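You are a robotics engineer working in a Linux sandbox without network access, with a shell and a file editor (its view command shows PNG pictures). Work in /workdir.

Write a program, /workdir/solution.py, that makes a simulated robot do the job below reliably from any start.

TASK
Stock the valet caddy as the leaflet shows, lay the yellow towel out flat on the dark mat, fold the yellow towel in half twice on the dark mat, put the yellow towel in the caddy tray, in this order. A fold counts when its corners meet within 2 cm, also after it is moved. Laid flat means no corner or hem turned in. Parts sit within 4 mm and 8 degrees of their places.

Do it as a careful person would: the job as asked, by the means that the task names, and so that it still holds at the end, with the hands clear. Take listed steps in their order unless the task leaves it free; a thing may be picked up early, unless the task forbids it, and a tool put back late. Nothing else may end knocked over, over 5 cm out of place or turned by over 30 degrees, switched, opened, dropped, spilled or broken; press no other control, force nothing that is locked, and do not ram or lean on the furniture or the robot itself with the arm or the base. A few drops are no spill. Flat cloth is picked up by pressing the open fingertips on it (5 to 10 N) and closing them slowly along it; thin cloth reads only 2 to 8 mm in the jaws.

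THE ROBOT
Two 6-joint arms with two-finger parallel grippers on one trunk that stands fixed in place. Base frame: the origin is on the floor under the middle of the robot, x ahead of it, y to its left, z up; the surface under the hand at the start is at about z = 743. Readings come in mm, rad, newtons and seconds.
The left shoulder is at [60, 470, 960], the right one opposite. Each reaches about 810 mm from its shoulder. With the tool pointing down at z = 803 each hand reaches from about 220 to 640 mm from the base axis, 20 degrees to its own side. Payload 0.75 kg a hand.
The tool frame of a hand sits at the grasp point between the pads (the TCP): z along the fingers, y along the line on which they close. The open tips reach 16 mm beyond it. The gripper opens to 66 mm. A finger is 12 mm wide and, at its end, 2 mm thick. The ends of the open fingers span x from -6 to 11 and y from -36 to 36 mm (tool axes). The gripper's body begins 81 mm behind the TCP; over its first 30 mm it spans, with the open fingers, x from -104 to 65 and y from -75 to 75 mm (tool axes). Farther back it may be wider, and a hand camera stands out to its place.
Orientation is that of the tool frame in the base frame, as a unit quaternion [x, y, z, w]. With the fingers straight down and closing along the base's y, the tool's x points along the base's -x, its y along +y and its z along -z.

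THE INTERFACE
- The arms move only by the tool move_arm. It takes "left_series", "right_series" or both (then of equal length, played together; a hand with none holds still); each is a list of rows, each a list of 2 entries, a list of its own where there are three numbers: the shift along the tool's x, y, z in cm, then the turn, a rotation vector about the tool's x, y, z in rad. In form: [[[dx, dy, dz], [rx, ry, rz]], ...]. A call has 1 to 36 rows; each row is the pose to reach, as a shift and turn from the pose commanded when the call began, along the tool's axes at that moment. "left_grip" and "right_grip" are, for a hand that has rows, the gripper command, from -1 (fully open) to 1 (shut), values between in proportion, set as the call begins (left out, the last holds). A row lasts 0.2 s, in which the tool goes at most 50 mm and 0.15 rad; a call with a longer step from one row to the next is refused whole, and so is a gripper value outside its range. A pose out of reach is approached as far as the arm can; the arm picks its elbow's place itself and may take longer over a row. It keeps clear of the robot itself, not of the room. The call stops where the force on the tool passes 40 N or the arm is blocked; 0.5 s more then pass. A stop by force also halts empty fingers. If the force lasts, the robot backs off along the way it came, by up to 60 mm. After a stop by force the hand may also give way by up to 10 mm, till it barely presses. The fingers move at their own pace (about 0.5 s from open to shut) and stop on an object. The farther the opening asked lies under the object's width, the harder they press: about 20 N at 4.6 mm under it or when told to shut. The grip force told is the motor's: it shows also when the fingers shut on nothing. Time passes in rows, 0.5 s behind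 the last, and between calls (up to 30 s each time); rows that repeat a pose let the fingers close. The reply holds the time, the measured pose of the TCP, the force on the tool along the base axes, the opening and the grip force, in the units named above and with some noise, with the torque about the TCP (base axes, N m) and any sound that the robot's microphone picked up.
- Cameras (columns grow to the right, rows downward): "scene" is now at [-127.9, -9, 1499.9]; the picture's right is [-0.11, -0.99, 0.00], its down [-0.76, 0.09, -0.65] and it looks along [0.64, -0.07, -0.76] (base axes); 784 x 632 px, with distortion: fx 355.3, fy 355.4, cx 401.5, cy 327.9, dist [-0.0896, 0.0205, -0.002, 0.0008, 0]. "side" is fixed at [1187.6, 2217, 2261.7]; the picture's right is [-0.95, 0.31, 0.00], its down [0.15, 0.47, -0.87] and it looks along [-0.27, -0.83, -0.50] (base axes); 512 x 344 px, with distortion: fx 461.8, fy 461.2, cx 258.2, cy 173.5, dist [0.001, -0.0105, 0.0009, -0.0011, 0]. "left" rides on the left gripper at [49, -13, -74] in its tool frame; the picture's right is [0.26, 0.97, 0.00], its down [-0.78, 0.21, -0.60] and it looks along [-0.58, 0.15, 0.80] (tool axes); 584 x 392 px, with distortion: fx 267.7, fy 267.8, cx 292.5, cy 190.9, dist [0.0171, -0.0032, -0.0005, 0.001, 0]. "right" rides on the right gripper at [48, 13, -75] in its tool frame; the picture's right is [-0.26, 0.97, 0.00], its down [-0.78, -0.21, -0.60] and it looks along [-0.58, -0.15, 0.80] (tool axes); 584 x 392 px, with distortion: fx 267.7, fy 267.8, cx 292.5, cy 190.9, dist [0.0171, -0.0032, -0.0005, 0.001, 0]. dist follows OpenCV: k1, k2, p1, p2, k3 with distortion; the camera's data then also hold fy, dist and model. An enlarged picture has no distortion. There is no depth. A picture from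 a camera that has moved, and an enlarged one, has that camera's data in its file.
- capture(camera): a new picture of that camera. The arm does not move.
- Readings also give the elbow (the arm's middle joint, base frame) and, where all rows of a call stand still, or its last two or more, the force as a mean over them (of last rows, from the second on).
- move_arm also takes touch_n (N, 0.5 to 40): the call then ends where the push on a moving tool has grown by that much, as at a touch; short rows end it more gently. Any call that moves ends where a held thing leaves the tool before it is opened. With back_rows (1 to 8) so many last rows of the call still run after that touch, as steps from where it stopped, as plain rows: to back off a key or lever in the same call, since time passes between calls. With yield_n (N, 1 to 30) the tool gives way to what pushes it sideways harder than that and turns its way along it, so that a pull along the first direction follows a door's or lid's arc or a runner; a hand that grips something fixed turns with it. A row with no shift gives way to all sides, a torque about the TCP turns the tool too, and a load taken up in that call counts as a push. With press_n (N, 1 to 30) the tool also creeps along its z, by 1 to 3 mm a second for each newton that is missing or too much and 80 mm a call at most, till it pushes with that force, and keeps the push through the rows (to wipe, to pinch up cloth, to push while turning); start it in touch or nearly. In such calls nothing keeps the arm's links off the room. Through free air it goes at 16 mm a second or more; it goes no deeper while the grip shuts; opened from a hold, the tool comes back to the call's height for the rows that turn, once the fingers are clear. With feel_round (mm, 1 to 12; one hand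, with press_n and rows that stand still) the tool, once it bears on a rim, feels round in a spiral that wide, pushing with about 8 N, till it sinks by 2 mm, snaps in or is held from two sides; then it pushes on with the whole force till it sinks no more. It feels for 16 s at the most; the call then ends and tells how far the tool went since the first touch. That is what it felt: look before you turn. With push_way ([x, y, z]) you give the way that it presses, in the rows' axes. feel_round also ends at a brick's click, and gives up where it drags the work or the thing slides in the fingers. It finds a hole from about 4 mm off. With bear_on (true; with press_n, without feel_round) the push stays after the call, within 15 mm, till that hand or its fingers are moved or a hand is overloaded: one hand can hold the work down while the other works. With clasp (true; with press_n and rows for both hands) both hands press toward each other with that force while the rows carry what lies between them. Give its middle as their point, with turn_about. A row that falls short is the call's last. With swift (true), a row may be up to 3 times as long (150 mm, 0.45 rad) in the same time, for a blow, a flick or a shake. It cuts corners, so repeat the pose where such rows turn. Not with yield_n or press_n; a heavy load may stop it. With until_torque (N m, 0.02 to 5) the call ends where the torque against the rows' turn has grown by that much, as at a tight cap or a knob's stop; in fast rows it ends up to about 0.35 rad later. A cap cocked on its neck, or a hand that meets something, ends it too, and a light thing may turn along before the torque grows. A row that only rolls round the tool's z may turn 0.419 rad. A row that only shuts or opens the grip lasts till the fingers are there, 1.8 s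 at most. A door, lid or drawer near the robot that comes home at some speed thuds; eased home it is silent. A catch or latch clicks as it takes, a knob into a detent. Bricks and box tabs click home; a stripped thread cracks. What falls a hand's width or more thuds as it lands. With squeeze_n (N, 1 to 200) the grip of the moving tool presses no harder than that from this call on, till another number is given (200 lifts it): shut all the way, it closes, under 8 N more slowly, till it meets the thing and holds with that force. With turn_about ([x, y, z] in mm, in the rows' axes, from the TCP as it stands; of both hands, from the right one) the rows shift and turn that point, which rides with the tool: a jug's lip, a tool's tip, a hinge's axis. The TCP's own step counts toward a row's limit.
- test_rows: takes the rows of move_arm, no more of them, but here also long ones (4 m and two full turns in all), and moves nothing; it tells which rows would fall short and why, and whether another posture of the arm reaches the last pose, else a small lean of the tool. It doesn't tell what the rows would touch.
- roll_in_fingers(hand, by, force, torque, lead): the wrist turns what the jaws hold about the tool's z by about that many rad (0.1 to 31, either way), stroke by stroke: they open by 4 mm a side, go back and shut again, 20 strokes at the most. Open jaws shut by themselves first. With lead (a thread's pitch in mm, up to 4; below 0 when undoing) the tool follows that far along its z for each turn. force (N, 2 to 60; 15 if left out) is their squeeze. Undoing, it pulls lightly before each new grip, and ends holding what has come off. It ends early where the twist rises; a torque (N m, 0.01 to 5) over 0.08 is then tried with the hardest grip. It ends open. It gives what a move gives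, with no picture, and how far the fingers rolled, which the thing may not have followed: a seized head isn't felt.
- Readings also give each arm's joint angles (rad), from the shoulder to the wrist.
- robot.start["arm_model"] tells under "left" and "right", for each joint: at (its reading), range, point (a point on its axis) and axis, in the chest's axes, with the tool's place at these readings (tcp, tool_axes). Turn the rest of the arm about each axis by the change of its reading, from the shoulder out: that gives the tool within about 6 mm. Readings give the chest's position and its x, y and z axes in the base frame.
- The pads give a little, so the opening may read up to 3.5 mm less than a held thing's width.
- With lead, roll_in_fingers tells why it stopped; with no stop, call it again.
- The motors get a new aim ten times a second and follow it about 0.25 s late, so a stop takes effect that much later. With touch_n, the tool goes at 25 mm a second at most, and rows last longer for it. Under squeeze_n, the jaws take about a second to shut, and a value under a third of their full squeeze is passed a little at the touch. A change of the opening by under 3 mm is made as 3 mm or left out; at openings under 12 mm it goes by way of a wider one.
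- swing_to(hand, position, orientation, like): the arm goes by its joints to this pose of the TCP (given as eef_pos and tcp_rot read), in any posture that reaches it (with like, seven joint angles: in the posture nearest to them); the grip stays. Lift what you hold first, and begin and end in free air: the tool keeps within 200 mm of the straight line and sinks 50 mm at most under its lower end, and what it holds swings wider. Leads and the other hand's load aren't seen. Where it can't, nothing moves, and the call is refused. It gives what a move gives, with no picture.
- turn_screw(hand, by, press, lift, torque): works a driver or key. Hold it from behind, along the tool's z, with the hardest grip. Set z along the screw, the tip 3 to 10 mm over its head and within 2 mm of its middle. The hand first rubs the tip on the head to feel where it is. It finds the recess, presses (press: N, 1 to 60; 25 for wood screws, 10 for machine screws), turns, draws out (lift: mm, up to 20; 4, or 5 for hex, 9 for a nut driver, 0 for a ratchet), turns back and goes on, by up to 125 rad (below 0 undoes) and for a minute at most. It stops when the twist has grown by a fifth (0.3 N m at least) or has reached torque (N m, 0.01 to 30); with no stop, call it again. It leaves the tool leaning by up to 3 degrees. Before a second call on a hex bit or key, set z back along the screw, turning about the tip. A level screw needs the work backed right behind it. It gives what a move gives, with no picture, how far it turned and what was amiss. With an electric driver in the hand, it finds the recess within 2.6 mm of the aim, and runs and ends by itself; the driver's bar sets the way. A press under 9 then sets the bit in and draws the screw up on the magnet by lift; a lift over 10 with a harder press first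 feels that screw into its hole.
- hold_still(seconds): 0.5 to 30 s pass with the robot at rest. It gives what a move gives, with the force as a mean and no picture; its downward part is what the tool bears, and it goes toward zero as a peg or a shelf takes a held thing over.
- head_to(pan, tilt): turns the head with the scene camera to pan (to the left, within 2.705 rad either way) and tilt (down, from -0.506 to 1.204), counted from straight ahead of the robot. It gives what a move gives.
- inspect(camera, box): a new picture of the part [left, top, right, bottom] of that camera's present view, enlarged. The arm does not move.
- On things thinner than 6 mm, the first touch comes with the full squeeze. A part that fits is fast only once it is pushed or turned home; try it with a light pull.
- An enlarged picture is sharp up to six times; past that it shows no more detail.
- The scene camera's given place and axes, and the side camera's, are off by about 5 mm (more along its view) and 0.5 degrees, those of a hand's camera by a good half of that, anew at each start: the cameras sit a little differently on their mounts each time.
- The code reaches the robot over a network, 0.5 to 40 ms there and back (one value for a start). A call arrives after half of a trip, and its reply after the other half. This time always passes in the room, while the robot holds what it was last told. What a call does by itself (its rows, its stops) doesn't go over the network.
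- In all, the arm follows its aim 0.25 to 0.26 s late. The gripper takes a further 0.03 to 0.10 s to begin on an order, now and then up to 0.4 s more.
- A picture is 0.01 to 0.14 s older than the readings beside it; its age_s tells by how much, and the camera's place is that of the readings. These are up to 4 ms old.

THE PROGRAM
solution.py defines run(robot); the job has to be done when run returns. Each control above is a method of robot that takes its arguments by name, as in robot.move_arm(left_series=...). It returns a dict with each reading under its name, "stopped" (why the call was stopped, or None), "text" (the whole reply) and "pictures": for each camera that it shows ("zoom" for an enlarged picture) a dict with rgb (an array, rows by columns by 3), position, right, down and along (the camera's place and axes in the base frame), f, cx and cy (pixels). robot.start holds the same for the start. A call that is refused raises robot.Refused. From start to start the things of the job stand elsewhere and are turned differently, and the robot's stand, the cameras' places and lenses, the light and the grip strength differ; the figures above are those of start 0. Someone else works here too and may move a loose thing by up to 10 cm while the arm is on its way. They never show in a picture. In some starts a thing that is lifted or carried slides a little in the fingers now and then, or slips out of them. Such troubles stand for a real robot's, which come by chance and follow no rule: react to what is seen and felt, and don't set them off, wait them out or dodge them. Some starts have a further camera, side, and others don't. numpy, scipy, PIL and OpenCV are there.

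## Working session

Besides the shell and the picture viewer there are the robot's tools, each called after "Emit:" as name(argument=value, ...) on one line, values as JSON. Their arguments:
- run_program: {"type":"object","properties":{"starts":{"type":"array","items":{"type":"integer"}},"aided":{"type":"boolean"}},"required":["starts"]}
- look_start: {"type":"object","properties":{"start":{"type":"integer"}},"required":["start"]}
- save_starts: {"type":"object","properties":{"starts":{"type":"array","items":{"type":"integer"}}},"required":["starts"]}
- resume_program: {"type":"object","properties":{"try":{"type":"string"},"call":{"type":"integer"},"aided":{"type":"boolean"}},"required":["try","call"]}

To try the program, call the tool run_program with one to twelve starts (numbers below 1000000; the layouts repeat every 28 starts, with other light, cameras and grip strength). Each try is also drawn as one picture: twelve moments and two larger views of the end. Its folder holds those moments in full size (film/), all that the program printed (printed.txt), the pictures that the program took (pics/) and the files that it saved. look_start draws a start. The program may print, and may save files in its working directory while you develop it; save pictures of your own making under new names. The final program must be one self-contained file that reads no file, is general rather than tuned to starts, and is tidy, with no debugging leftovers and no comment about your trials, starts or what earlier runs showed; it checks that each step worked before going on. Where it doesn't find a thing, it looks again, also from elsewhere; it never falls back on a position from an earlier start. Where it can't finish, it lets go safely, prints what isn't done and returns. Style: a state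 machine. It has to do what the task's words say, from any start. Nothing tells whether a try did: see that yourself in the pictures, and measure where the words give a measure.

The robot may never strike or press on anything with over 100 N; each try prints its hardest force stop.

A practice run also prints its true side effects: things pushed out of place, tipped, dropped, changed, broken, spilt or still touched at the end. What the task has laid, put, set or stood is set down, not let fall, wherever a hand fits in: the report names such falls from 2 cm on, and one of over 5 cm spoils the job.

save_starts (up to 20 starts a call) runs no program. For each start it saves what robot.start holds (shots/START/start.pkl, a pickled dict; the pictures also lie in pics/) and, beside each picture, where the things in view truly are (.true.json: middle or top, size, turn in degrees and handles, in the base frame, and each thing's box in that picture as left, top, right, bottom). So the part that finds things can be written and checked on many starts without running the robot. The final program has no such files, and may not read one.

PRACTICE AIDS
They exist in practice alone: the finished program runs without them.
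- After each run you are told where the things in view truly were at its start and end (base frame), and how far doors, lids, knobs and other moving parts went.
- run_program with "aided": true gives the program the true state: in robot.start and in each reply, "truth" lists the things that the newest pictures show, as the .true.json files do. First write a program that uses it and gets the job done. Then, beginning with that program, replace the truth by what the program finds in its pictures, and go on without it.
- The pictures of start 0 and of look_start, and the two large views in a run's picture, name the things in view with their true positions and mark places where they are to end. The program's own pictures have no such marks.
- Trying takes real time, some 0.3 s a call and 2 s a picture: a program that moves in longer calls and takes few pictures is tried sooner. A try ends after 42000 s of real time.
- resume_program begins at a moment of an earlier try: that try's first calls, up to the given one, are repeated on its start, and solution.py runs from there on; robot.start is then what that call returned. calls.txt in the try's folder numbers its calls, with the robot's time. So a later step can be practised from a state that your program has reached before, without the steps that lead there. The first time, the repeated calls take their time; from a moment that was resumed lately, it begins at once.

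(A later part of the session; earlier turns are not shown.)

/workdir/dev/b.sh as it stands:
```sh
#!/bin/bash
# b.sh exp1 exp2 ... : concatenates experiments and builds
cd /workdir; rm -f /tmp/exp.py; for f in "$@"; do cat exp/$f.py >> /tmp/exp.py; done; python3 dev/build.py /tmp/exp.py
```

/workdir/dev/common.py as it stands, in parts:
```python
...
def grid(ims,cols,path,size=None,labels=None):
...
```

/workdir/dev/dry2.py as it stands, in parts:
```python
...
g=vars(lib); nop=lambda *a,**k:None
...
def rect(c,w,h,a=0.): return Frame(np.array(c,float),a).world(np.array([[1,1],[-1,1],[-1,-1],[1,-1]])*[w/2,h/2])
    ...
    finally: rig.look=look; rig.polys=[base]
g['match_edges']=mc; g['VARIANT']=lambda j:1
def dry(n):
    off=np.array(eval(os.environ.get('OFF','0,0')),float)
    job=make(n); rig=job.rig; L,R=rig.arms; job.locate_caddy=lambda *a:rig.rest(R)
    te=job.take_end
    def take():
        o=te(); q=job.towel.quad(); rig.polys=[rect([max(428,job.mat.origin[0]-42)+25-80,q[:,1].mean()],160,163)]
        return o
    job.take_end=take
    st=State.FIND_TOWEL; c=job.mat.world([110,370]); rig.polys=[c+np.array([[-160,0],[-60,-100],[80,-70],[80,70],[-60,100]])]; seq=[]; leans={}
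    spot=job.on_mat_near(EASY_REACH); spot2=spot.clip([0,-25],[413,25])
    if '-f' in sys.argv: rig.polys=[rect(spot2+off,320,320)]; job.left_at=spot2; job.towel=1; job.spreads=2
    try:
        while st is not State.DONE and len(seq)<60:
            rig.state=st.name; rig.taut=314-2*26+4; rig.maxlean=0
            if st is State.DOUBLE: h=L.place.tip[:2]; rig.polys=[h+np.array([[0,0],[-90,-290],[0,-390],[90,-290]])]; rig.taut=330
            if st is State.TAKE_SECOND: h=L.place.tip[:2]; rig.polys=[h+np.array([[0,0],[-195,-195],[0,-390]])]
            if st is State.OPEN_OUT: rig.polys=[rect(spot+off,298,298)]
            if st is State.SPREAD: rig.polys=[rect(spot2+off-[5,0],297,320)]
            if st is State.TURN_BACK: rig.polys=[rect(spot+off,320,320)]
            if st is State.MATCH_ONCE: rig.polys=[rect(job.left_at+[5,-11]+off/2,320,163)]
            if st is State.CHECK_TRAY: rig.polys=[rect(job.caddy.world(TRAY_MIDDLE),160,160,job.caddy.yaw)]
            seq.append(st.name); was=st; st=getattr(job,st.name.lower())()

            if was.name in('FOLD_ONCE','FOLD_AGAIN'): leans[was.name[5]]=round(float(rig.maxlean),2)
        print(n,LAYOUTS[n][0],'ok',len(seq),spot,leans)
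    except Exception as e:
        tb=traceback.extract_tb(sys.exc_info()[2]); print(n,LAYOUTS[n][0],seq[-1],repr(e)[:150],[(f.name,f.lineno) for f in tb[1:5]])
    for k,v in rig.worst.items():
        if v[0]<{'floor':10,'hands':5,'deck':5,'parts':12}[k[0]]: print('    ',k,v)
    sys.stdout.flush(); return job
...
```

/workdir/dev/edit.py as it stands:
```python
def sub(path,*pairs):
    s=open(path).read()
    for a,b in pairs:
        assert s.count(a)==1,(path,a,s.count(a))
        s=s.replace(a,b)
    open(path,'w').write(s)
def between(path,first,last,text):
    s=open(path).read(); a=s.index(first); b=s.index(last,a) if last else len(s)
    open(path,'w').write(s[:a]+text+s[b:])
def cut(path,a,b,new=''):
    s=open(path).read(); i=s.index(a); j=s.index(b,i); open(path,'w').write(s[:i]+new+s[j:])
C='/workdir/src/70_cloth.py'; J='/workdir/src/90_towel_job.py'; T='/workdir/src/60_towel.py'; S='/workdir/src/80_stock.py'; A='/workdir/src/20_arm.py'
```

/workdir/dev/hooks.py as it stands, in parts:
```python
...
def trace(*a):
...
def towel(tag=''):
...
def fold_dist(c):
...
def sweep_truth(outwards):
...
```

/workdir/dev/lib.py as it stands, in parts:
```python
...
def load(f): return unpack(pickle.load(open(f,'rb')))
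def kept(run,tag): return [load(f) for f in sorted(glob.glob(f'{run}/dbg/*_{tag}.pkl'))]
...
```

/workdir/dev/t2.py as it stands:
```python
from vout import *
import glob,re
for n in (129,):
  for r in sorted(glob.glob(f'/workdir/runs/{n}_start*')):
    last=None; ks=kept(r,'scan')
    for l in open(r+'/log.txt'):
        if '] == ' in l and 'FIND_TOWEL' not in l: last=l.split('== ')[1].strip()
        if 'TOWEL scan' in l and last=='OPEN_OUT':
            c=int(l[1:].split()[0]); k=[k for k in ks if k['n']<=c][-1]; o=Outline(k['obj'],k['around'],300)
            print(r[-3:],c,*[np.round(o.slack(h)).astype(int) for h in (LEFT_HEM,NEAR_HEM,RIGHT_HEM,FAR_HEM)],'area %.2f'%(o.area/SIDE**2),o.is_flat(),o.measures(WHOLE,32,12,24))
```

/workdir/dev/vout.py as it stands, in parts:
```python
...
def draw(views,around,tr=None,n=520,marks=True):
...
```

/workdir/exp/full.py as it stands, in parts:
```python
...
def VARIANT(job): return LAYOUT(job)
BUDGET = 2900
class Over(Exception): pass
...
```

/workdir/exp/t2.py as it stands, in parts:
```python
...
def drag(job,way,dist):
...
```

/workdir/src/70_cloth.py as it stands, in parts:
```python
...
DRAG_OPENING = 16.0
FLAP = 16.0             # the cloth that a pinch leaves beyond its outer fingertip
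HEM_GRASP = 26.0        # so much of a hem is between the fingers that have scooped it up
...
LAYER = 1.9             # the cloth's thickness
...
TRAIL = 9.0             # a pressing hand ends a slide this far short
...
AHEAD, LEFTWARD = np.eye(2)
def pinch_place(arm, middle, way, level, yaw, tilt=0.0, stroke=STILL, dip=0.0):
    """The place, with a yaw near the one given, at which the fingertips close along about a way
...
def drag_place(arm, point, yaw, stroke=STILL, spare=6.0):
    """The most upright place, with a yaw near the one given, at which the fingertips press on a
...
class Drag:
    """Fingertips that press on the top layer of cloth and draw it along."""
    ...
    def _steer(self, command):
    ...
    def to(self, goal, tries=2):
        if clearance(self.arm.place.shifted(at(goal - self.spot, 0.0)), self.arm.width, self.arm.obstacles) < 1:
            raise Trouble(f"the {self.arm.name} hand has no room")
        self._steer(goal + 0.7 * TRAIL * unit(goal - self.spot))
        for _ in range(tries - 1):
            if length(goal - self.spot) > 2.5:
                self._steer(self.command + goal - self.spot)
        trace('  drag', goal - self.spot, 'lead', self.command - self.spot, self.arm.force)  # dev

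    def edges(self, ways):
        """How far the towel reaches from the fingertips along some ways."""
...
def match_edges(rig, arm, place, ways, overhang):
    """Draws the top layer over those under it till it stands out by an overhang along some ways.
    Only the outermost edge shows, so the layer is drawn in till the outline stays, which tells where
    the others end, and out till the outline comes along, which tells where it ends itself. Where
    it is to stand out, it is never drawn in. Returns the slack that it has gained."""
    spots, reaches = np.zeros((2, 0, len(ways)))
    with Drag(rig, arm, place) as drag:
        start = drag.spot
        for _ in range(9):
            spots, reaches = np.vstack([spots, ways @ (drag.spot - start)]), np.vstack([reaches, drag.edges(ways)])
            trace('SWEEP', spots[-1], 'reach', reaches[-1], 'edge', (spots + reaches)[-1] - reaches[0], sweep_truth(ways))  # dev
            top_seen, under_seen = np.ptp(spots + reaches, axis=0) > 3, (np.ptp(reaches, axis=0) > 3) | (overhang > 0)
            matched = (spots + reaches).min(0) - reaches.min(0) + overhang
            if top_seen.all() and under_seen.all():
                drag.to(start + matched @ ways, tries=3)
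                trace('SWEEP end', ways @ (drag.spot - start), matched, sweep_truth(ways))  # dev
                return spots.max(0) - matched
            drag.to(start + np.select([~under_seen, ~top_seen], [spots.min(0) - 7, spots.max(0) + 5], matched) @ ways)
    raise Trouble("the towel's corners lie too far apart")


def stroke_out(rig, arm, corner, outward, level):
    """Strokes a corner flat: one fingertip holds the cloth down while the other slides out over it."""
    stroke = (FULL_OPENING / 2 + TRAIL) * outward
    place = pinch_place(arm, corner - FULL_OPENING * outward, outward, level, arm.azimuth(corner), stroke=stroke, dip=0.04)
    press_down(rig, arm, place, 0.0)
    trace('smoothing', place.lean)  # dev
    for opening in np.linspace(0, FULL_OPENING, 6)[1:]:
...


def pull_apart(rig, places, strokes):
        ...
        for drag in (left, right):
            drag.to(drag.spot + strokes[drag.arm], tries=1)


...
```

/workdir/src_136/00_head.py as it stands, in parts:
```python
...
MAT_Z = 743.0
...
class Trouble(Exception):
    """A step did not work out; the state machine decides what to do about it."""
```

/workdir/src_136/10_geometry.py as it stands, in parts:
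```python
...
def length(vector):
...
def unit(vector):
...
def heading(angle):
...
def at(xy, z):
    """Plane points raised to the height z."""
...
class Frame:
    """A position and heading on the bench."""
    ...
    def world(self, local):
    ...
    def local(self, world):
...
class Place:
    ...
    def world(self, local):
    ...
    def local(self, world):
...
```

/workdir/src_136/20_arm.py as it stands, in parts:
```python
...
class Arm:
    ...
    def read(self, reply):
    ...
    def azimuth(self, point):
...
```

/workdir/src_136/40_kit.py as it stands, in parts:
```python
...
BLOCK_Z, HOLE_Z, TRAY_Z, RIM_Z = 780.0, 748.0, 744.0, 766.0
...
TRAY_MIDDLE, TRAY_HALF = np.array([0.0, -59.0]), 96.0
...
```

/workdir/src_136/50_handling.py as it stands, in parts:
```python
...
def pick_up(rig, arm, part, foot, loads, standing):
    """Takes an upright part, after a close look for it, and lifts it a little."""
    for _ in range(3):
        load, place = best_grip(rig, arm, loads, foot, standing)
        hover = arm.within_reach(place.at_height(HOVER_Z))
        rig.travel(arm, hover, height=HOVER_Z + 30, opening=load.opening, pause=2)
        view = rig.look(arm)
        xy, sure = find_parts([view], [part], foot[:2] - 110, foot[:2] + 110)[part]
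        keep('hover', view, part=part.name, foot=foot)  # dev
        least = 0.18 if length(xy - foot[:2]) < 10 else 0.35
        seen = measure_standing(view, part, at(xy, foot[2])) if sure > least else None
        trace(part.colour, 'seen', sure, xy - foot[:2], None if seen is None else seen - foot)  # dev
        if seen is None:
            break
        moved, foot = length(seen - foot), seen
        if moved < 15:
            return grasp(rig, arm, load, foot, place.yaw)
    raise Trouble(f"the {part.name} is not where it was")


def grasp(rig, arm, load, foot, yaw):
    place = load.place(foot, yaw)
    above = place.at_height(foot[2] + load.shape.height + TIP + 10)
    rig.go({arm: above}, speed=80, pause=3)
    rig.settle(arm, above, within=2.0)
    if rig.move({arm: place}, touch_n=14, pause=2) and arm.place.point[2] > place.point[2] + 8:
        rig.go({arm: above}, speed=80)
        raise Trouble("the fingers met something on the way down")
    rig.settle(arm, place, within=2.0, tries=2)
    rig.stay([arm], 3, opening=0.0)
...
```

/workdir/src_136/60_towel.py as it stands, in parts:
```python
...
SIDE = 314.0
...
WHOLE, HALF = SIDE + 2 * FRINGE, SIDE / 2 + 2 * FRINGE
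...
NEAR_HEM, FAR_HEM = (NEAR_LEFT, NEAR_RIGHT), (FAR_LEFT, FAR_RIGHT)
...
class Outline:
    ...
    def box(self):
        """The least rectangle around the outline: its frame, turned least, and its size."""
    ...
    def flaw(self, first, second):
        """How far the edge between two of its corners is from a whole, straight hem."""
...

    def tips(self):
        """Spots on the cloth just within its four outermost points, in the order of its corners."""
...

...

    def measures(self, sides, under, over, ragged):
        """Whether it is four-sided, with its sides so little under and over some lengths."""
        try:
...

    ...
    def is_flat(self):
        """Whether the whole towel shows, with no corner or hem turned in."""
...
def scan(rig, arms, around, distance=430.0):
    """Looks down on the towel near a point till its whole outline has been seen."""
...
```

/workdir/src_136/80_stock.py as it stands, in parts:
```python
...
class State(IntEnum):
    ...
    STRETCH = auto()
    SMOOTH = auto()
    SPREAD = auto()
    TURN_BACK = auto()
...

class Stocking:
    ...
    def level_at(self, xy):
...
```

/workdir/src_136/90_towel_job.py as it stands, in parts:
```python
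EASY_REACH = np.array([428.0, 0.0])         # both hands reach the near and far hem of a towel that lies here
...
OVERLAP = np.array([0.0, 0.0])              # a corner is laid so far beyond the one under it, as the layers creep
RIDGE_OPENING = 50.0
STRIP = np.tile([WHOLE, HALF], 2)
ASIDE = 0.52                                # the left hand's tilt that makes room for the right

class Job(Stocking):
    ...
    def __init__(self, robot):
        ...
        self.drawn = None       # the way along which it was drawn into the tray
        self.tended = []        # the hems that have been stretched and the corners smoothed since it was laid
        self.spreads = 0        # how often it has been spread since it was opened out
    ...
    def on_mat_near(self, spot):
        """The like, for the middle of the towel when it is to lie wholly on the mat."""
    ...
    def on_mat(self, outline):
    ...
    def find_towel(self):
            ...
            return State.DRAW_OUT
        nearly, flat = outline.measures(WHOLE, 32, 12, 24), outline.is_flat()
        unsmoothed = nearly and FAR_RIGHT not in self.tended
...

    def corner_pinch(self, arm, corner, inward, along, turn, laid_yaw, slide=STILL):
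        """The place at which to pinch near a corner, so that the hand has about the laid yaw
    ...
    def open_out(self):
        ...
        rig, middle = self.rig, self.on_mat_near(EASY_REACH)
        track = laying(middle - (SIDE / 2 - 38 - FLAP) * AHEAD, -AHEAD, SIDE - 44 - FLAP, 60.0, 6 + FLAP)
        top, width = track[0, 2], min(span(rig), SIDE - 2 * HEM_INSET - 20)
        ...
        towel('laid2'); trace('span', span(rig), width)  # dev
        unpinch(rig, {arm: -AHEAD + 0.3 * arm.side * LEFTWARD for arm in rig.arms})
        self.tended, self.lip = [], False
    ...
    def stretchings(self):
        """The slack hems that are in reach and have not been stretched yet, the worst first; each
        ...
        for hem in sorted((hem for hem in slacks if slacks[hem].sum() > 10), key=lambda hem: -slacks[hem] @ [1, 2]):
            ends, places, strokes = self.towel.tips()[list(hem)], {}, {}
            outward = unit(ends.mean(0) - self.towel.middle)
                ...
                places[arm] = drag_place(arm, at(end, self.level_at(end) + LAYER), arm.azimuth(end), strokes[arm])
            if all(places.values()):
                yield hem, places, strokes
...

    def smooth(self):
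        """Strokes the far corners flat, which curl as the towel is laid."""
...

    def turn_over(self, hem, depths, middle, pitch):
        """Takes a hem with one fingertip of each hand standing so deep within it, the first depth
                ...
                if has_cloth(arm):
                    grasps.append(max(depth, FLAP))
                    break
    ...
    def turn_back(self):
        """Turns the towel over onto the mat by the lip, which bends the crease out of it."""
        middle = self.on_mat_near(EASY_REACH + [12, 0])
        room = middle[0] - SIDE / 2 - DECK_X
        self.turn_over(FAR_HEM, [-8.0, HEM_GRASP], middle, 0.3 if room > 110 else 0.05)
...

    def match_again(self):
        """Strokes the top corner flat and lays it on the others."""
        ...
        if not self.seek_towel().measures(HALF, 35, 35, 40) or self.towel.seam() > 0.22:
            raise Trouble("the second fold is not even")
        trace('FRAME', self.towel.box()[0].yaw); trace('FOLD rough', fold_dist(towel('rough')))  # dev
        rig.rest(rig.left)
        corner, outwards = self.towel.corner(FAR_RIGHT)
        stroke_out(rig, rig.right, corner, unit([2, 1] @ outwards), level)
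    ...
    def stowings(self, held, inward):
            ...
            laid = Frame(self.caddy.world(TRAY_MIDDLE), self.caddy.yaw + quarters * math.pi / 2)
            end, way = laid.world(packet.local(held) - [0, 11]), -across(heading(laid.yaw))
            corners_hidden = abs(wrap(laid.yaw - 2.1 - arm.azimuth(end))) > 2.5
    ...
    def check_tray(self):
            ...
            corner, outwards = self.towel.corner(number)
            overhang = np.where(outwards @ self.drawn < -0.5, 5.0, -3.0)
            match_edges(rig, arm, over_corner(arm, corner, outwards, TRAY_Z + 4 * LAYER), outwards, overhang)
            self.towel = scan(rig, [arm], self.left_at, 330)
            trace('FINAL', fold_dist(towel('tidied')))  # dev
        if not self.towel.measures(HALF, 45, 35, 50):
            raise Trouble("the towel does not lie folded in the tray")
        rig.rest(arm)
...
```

View /workdir/view/a.png

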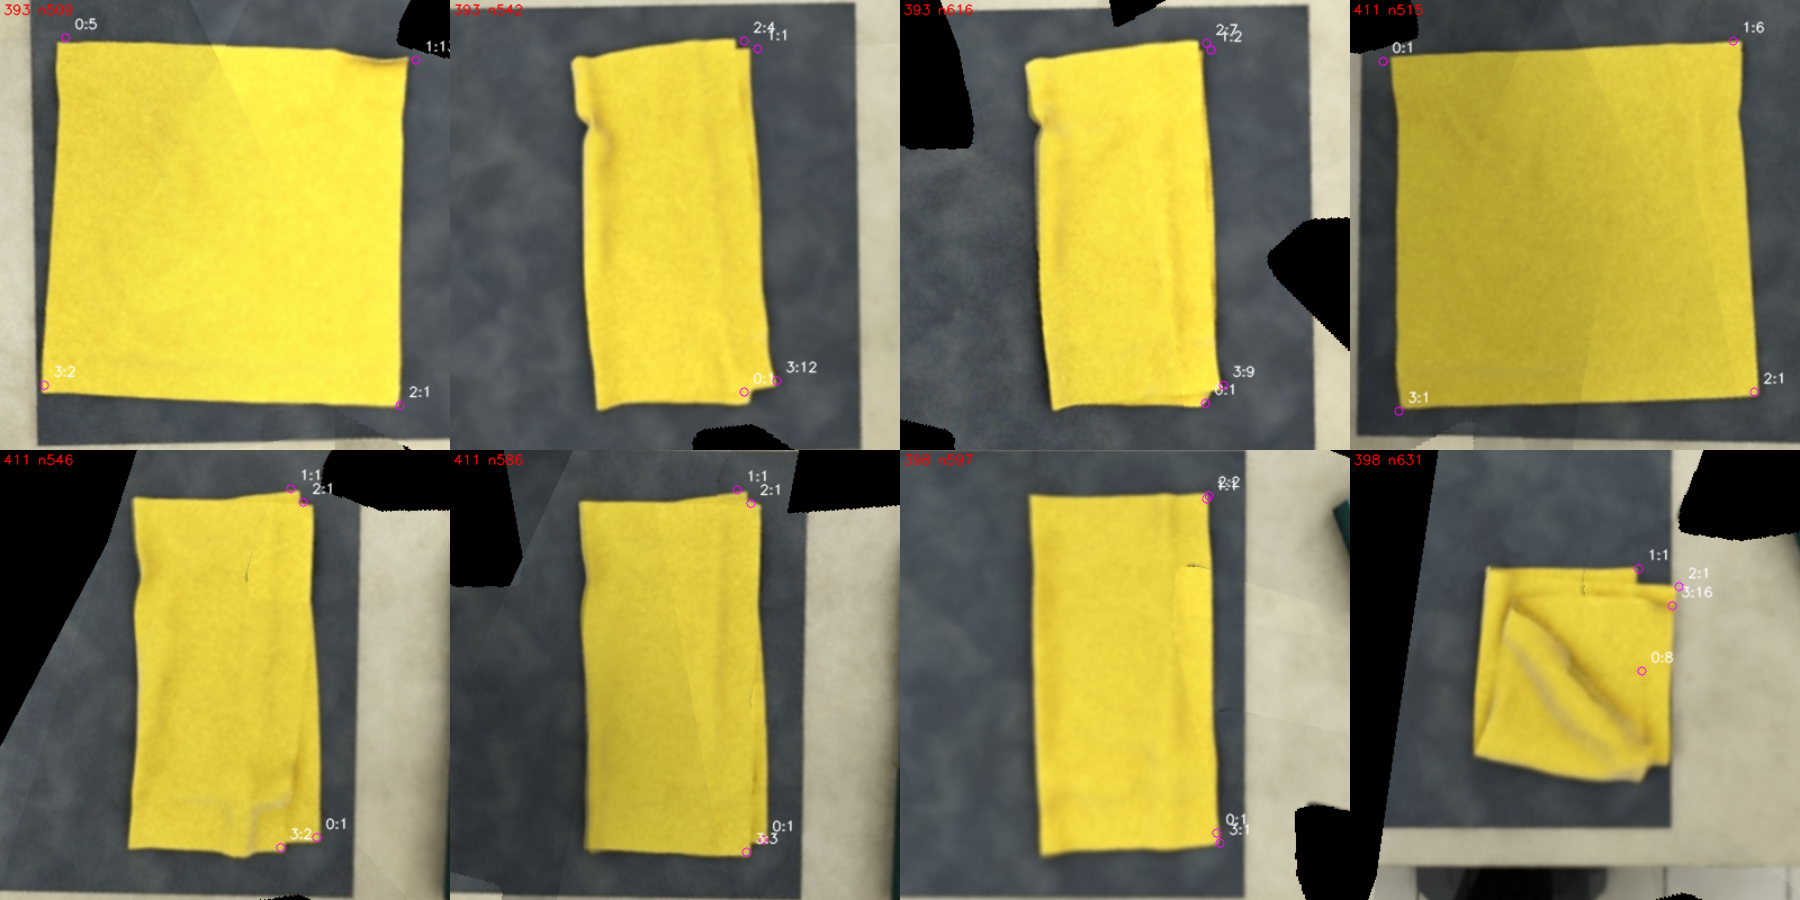

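```bash
cd /workdir; cat > dev/t3.py <<'EOF'
import glob,re,numpy as np,sys
for n in sys.argv[1:]:
  for r in sorted(glob.glob(f'/workdir/runs/{n}_start*')):
    row=None
    for l in open(r+'/log.txt'):
        if 'TOWEL before' in l:
            B=np.array(eval(re.search(r'\[\[.*?\]\]',l)[0])); d=B[:,:2]-B[:,:2].mean(0); I=[int((d@w).argmax()) for w in ([1,-1],[-1,-1],[-1,1],[1,1])]
        if '== FOLD_AGAIN' in l: row=[r[-12:]]
        if row is None: continue
        if 'ERR scooped' in l: row.append(l.split()[-2][0]+l.split()[-1][:-1])
        m=re.search(r'TOWEL (held|pulled|rough|fold2|tray|tidied) (\[\[.*?\]\])',l)
        if m:
            C=np.array(eval(m[2]))[I]; f=lambda v:'%d,%d'%(-v[1],v[0])
            if m[1]=='held': row.append('z3,4=%d,%d far(%s)'%(C[2,2]-743,C[3,2]-743,f(C[1]-C[0])))
            elif m[1]=='pulled': row.append('>(%s)'%f(C[1]-C[0]))
            elif m[1]=='fold2': row.append('F2 '+' '.join(f(c-C[0]) for c in C[1:])+' z%d'%(C[3,2]-743))
            else:
                D=C[:,None]-C; row.append('%s %d/%d'%(m[1],np.linalg.norm(D[...,:2],axis=2).max(),np.linalg.norm(D,axis=2).max()))
        if 'TROUBLE' in l or '== DONE' in l or l.strip().endswith('] end'): print(*row,l.split()[-1]); row=None
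EOF
python3 dev/t3.py 110 113 114 129 135 136
```

```text
110_start265 l3.0 r2.3 z3,4=15,22 far(4,4) >(3,5) rough 34/34 F2 -4,-14 39,0 12,24 z5 tray 39/39 corner
110_start271 l2.7 r2.7 z3,4=24,31 far(-30,-7) >(-27,-3) rough 27/27 F2 -33,-19 -21,-1 -19,0 z1 tray 24/26 towel
110_start271 l2.7 r1.9 z3,4=2,10 far(11,6) >(18,11) seen
113_start285 edge
113_start287 l8.7 edge
113_start288 l2.4 l2.6 r1.6 z3,4=30,33 far(-12,6) >(-11,8) rough 31/31 F2 1,3 0,-9 7,19 z7 tray 28/28 edge
113_start291 l3.0 r2.6 z3,4=6,30 far(13,6) >(13,7) rough 55/57 F2 15,3 13,-10 -2,9 z10 tray 23/25 end
113_start292 l2.5 edge
113_start292 l2.5 r2.8 z3,4=17,23 far(1,-1) >(2,2) rough 9/13 F2 2,1 3,3 3,7 z5 tray 19/20 towel
113_start294 l2.3 l2.6 r2.1 z3,4=24,25 far(13,-11) >(10,5) rough 20/23 F2 10,-2 -2,-12 2,3 z6 tray 20/21 laid
113_start298 l2.6 r2.9 z3,4=9,22 far(5,0) >(5,1) rough 27/28 F2 4,-2 22,-9 6,6 z6 tray 39/40 out
113_start298 l2.6 r2.3 z3,4=10,33 far(2,12) >(3,14) seen
113_start298 l2.3 l2.6 edge
113_start300 l1.7 l22.8 edge
113_start302 l2.5 edge
113_start303 l1.9 l1.7 l1.8 r1.9 z3,4=20,33 far(3,8) >(2,9) rough 28/28 F2 4,6 -13,-15 -3,2 z7 tray 118/118 tray
114_start309 l8.7 r2.8 z3,4=13,32 far(4,10) >(7,5) rough 33/36 F2 3,9 -12,-13 -17,11 z10 915.]
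114_start312 l5.5 r7.0 z3,4=10,30 far(0,-1) >(-1,-1) rough 15/25 F2 -5,-3 -5,-1 4,7 z3 915.]
114_start318 l3.0 r3.2 z3,4=22,17 far(2,-5) >(1,1) rough 20/22 F2 3,3 -1,-9 -8,1 z16 tray 194/194 end
114_start332 l2.5 r3.2 z3,4=9,20 far(60,7) >(34,8) rough 36/36 F2 37,8 17,-13 22,9 z18 tray 49/50 corner
129_start337 r6.5 l2.5 z3,4=17,10 far(-1,1) >(-2,-1) rough 19/26 F2 2,0 6,3 2,-2 z16 tray 22/26 tidied 18/24 DONE
129_start339 r2.8 l0.0 l0.0 l0.0 end
129_start342 r2.6 l2.3 z3,4=19,10 far(-2,2) >(4,2) rough 26/27 F2 7,11 5,21 5,0 z8 tray 20/21 tidied 27/27 DONE
129_start345 r2.7 l0.0 l2.7 z3,4=21,16 far(8,18) >(-9,4) rough 19/22 F2 -17,12 -5,2 -10,1 z16 tray 33/33 apart
129_start352 r5.0 l10.8 z3,4=13,8 far(3,9) >(-5,3) rough 27/33 F2 2,4 3,7 -2,-3 z19 tray 19/26 tidied 20/26 DONE
129_start355 r2.8 l2.0 z3,4=35,20 far(-4,7) >(0,0) rough 21/29 F2 -2,14 -2,13 -2,4 z18 tray 13/21 tidied 15/23 DONE
129_start358 r2.8 l0.0 l2.3 z3,4=20,15 far(-24,11) >(-21,11) rough 27/30 F2 -23,15 -2,-6 -10,2 z17 tray 40/43 tidied 37/37 DONE
129_start361 r3.1 l0.0 l2.0 z3,4=31,22 far(6,17) >(8,11) rough 18/26 F2 13,14 25,22 18,14 z15 tray 20/25 tidied 14/22 DONE
135_start375 r4.0 l3.0 z3,4=22,22 far(28,5) >(2,-3) rough 15/21 F2 4,-1 -3,9 -6,0 z9 tray 30/30 tidied 23/23 DONE
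135_start383 r2.9 l10.1 z3,4=21,9 far(2,5) >(41,-11) seen
136_start397 r2.9 l9.6 z3,4=24,5 far(4,6) >(4,4) rough 30/37 F2 4,9 7,0 15,0 z18 tray 32/36 tidied 20/27 DONE
136_start398 r2.6 l1.8 z3,4=18,5 far(4,4) >(33,-18) rough 91/91 F2 35,-16 29,-19 3,-85 z8 even
```

```bash
cd /workdir; grep -n "TRAY_\|RIM_Z =" src/40_kit.py src/00_head.py | head; cat > dev/t4.py <<'EOF'
from vout import *
import glob,re,pickle
ims=[];lab=[]
for n in sys.argv[1:]:
  for r in sorted(glob.glob(f'/workdir/runs/{n}_start*')):
    for l in open(r+'/log.txt'):
        if 'TOWEL before' in l:
            B=np.array(eval(re.search(r'\[\[.*?\]\]',l)[0])); d=B[:,:2]-B[:,:2].mean(0); I=[int((d@w).argmax()) for w in ([1,-1],[-1,-1],[-1,1],[1,1])]
        if 'LAID' in l: q=int(l.split('LAID')[1].split()[0])
        m=re.search(r'TOWEL (tray|tidied|patted) (\[\[.*?\]\])',l)
        if m:
            C=np.array(eval(m[2]))[I]; o,y=pickle.load(open(r+'/job.pkl','rb'))['caddy']; F=Frame(Frame(o,y).world(TRAY_MIDDLE),y+q*math.pi/2); P=F.local(C[:,:2])
            print(r[-12:],m[1],q,' '.join('%d,%d,%d'%(*p,c[2]-744) for p,c in zip(P,C)))
            if m[1]=='tray':
                c=int(l[1:].split()[0]); k=[k for k in kept(r,'scan') if k['n']<=c][-1]; T=dict(k['truth']); T['yellow towel']=dict(T['yellow towel'],own_corners=C)
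                ims.append(draw(k['obj'],k['around'],T,280,marks=False)[0]); lab.append(r[-12:])
grid(ims,5,'/workdir/view/a.png',size=(380,380),labels=lab)
EOF
cd dev; python3 t4.py 129 135 136
```

```text
src/40_kit.py:34:BLOCK_Z, HOLE_Z, TRAY_Z, RIM_Z = 780.0, 748.0, 744.0, 766.0
src/40_kit.py:36:TRAY_MIDDLE, TRAY_HALF = np.array([0.0, -59.0]), 96.0
129_start337 tray 2 87,74,1 87,72,3 94,69,12 98,55,15
129_start337 tidied 2 87,74,1 84,74,3 84,71,13 87,55,17
129_start342 tray 2 63,70,1 78,66,1 71,76,2 75,56,9
129_start342 tidied 2 63,69,1 76,66,1 62,72,6 71,46,9
129_start345 tray 2 64,90,1 71,69,4 76,59,6 70,60,15
129_start352 tray 2 65,71,1 71,72,2 77,68,12 78,58,19
129_start352 tidied 2 65,71,1 71,77,2 73,71,12 73,56,19
129_start355 tray 2 66,84,1 68,84,2 63,86,4 65,73,19
129_start355 tidied 2 66,84,1 72,82,1 64,86,5 67,71,20
129_start358 tray 2 82,90,1 63,97,19 78,59,5 77,62,16
129_start358 tidied 2 82,90,1 69,88,3 81,53,4 83,65,14
129_start361 tray 2 76,84,1 80,79,1 90,80,13 90,69,16
129_start361 tidied 2 77,84,1 72,86,2 77,83,12 70,71,19
135_start375 tray 2 41,86,1 69,87,1 71,85,6 64,79,8
135_start375 tidied 2 43,86,1 66,89,1 64,90,11 54,87,12
136_start397 tray 2 67,76,1 79,71,1 81,63,1 92,54,17
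136_start397 tidied 2 67,77,1 78,79,1 80,68,1 86,68,19
```

View /workdir/view/a.png

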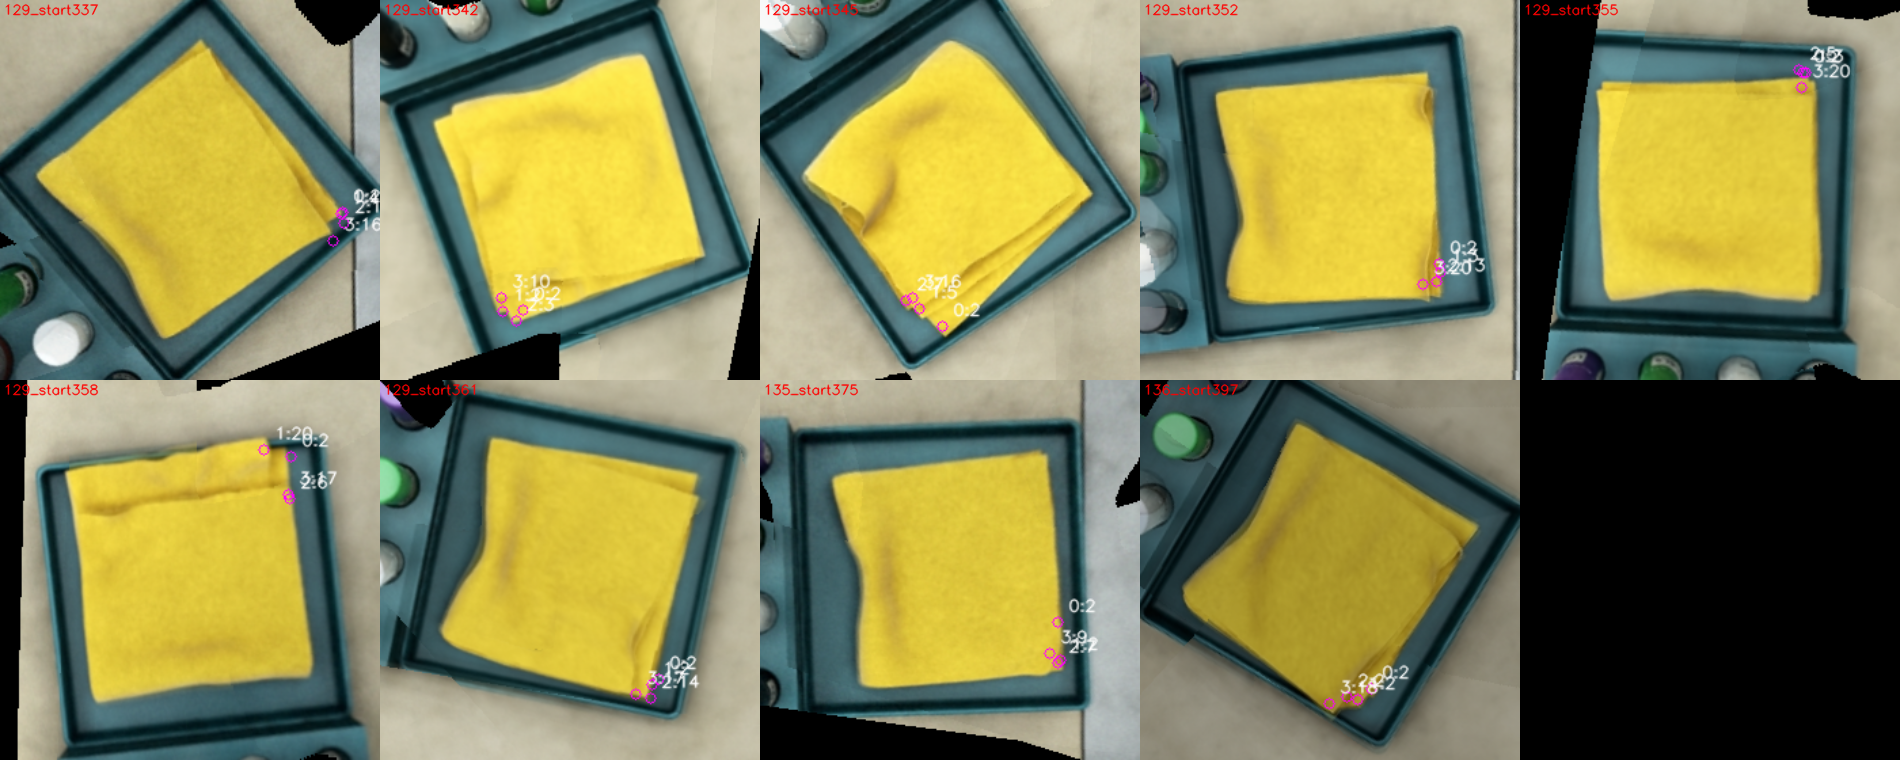

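```bash
cd /workdir; cat > /tmp/e.py <<'EOF'
import sys; sys.path.insert(0,'dev')
from edit import *
def between(path,a,b,new):
    s=open(path).read(); i=s.index(a); j=s.index(b,i); open(path,'w').write(s[:i]+new+s[j:])
sub(C,("FLAP = 16.0             #","FLAP = 9.0              #"),
("        self._steer(goal + 0.7 * TRAIL * unit(goal - self.spot))\n","        way = unit(goal - self.spot)\n        self._steer(goal + max(0.7 * TRAIL, 0.9 * (self.command - self.spot) @ way) * way)\n"))
between(C,"    spots, reaches = np.zeros((2, 0, len(ways)))","def stroke_out(",'''    for _ in range(3):
        spots, reaches = np.zeros((2, 0, len(ways)))
        with Drag(rig, arm, place) as drag:
            start = drag.spot
            while len(spots) < 8 and reaches.min(initial=SIDE) > 27:      # else the fingertips begin anew further in
                spots, reaches = np.vstack([spots, ways @ (drag.spot - start)]), np.vstack([reaches, drag.edges(ways)])
                trace('SWEEP', spots[-1], 'reach', reaches[-1], 'edge', (spots + reaches)[-1] - reaches[0], sweep_truth(ways))  # dev
                top_seen, under_seen = np.ptp(spots + reaches, axis=0) > 3, (np.ptp(reaches, axis=0) > 3) | (overhang > 0)
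                matched = (spots + reaches).min(0) - reaches.min(0) + overhang
                if top_seen.all() and under_seen.all():
                    drag.to(start + matched @ ways, tries=3)
                    trace('SWEEP end', ways @ (drag.spot - start), matched, sweep_truth(ways))  # dev
                    return spots.max(0) - matched
                if spots.min() < -30:
                    raise Trouble("a corner of the towel is turned in")
                drag.to(start + np.select([~under_seen, ~top_seen], [spots.min(0) - 7, spots.max(0) + 5], matched) @ ways)
    raise Trouble("the towel's corners lie too far apart")


def pat_edge(rig, arm, spot, stroke, level):
    """Sets the shut fingertips down beside the folded towel and pushes in the layers that stand out."""
    with Drag(rig, arm, pinch_place(arm, spot, unit(stroke), level, arm.azimuth(spot), stroke=stroke), 0.0) as drag:
        drag.to(spot + stroke, tries=3)
        towel('patting')  # dev


''')
sub(C,("drag.to(drag.spot + strokes[drag.arm], tries=1)","drag.to(drag.spot + strokes[drag.arm])"))
between(T,"    def tips(self):","    def measures(",'''    def outermost(self, outward, along):
        """The end along one way of the edge that stands out the farthest along another."""
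        return self.border[(self.border @ (2.5 * outward + along)).argmax()]

    def ends(self, hem):
        """Spots on the very edge of the cloth near both ends of a hem, and the way out across it."""
        first, second = heading(self.box()[0].yaw + (0.25 + 0.5 * np.array(hem)) * math.pi)
        outward, along = unit(first + second), unit(first - second)
        return np.array([self.border[(self.border @ (outward + 0.7 * way)).argmax()] - 5 * outward - 11 * way
                         for way in (along, -along)]), outward

    def slack(self, hem):
        """How much too short a hem is, and how hollow."""
        ends = self.ends(hem)[0]
        depths = [cv2.pointPolygonTest(self.border.astype(np.float32), tuple(point), True) for point in np.linspace(*ends, 20)]
        return np.array([SIDE - 22 - length(ends[1] - ends[0]), 5 - min(depths)]).clip(0)

''')
between(J,"        nearly, flat = outline.measures","    def corner_pinch(",'''        flat, lipped = outline.is_flat(), self.lip and outline.measures(WHOLE, 32, 12, 24)
        if flat and abs(outline.box()[0].yaw) < 0.2 and self.on_mat(outline):
            return State.FOLD_ONCE
        if lipped:
            return State.TURN_BACK
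        if not flat and any(self.stretchings()):
            return State.STRETCH
        if LAX and outline.measures(WHOLE, 32, 12, 24): return State.FOLD_ONCE  # dev
        return State.SPREAD if outline.flaw(*NEAR_HEM) < 40 and self.spreads < 3 else State.DRAW_OUT

''')
between(J,"            ends, places, strokes = self.towel.tips()","            if all(places.values()):",'''            (ends, outward), (short, hollow), places, strokes = self.towel.ends(hem), slacks[hem], {}, {}
            for arm, end, other in zip(self.rig.arms, ends, ends[::-1]):
                way = unit(end - other)     # pleats lie where the towel was held, so a near end goes further
                strokes[arm] = ((0.5 - 0.4 * way @ AHEAD) * short + 0.7 * hollow + 3) * way + 3 * outward
                places[arm] = drag_place(arm, at(end, self.level_at(end) + LAYER), arm.azimuth(end), strokes[arm])
''')
between(J,"    def smooth(self):","    def turn_over(","")
sub(S,("    SMOOTH = auto()\n",""))
sub(J,("grasps.append(max(depth, FLAP))","grasps.append(max(depth, 16.0))"),
("SIDE - 44 - FLAP, 60.0, 6 + FLAP)","SIDE - 47 - FLAP, 60.0, 23.0)"),
("(SIDE / 2 - 38 - FLAP)","(SIDE / 2 - 42 - FLAP)"),
("-AHEAD + 0.3 * arm.side * LEFTWARD","-AHEAD + 0.25 * arm.side * LEFTWARD"),
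("self.tended = []        # the hems that have been stretched and the corners smoothed since it was laid","self.tended = []        # the hems that have been stretched since it was laid"),
("        middle = self.on_mat_near(EASY_REACH + [12, 0])\n","        middle, self.lip = self.on_mat_near(EASY_REACH + [12, 0]), False\n"),
("packet.local(held) - [0, 11]","packet.local(held) - [6, 19]"),
('''    def match_again(self):''','''    def square_up(self, outwards, level, room=math.inf):
        """Pats the layers flush on both sides of the corner that these ways lead out of. The fingers
        stay within some room of where the towel was laid."""
        rig, middle = self.rig, self.left_at
        for outward, along in (outwards, outwards[::-1]):
            edge = self.towel.outermost(outward, along) - 10 * along
            beside = min(7.0, room - (edge - middle) @ outward)
            trace('PAT', outward, beside, np.ptp(self.towel.border @ outward))  # dev
            pat_edge(rig, rig.right, edge + beside * outward, -(beside + PAT) * outward, level)
            self.towel = scan(rig, [rig.right], middle, 330)
            towel('patted')  # dev

    def match_again(self):'''),
('''            raise Trouble("the second fold is not even")
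        return State.STOW
''','''            raise Trouble("the second fold is not even")
        self.square_up(outwards[::-1], MAT_Z)
        return State.STOW
'''),
('''            overhang = np.where(''','''            self.square_up(outwards[np.argsort(-outwards @ self.drawn)], TRAY_Z, TRAY_HALF - 13)
            overhang = np.where('''),
('''            trace('FINAL', fold_dist(towel('tidied')))  # dev
''','''            trace('FINAL', fold_dist(towel('tidied')))  # dev
            self.square_up(outwards[np.argsort(-outwards @ self.drawn)], TRAY_Z, TRAY_HALF - 13)  # dev
'''),
("RIDGE_OPENING = 50.0\n","RIDGE_OPENING = 50.0\nPAT = 15.0                                  # the layer that stands out the most is pushed in so far\n"))
sub('exp/full.py',("BUDGET = 2900","BUDGET = 2150; LAX = True"))
sub('dev/dry2.py',("g['VARIANT']=lambda j:1","g['VARIANT']=lambda j:1; g['LAX']=False"),("rect(job.caddy.world(TRAY_MIDDLE),160,160","rect(job.caddy.world(TRAY_MIDDLE),150,150"))
EOF
python3 /tmp/e.py; dev/b.sh full; cp -r src src_137; cd dev; (timeout 200 python3 dry2.py -f 4 5 10 13 16 > /tmp/d1.txt 2>&1 &) ; timeout 200 python3 dry2.py 6 ; timeout 100 python3 dry2.py -f 19 24 25; sleep 3; cat /tmp/d1.txt; python3 t2.py 2>&1 | grep -v measures | head -16
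```

```text
H03 H23 H12 B B sq 3 2 6 [435.0, 40.0] ok 22 [428.   0.] {'O': 0.73, 'A': 0.55}
     ('parts', 'STRETCH') (10, ('right', [576.0, -156.0, 750.0], 0.58, [0.2, 0.1]))
B B sq 3 -2 19 [435.0, -10.0] ok 7 [428.   0.] {'O': 0.92, 'A': 0.55}
B B sq 3 2 24 [485.0, -110.0] ok 11 [451. -69.] {'O': 1.02, 'A': 0.55}
B B 25 [435.0, 40.0] FOLD_AGAIN Trouble('the right hand has no room') [('fold_again', 356), ('lead', 280)]
B B sq 3 -2 4 [435.0, -110.0] ok 11 [428. -69.] {'O': 0.92, 'A': 0.55}
B B sq 3 -2 5 [485.0, -160.0] ok 11 [ 451. -119.] {'O': 1.02, 'A': 0.55}
B B sq 3 -2 10 [435.0, -60.0] ok 7 [428. -19.] {'O': 0.92, 'A': 0.55}
B B sq 1 -2 13 [435.0, -60.0] CHECK_TRAY Trouble('the towel is out of reach') [('check_tray', 451), ('square_up', 373), ('pat_edge', 237), ('__init__', 163)]
B B sq 1 -2 16 [435.0, 40.0] CHECK_TRAY Trouble('the towel is out of reach') [('check_tray', 451), ('square_up', 373), ('pat_edge', 237), ('__init__', 163)]
     ('parts', 'FOLD_AGAIN') (0, ('right', [421.0, -133.0, 758.0], -1.57, [-0.49, 0.1]))
     ('parts', 'MATCH_AGAIN') (8, ('right', [440.0, -165.0, 750.0], 0.0, [0.5, 0.0]))
336 457 [45  0] [30  6] [2 3] [108   0] area 0.81 False False
336 544 [21  1] [13 15] [6 0] [49  0] area 0.88 False False
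337 439 [0 3] [0 1] [3 2] [0 0] area 1.04 True True
337 860 [16  0] [2 2] [9 2] [16  0] area 0.99 False True
339 825 [16  0] [2 0] [6 5] [41  0] area 0.98 False False
339 1201 [32 18] [9 4] [22  1] [6 0] area 0.94 False False
340 464 [44  0] [7 6] [65  3] [3 4] area 0.85 False False
340 761 [43  0] [18 13] [22  1] [12  2] area 0.90 False False
342 459 [3 0] [0 0] [0 0] [3 2] area 1.04 True True
342 790 [83  2] [11 16] [0 0] [11  1] area 0.88 False False
345 445 [0 0] [0 0] [0 0] [63  1] area 0.95 False False
345 982 [2 0] [0 0] [10  0] [6 0] area 1.03 True True
346 487 [4 1] [15 17] [9 0] [1 0] area 0.98 False True
346 806 [49  0] [0 0] [23  1] [6 0] area 0.96 False True
349 448 [2 0] [1 2] [0 1] [8 1] area 1.04 True True
349 675 [50 28] [ 9 18] [9 0] [47  0] area 0.86 False False
```

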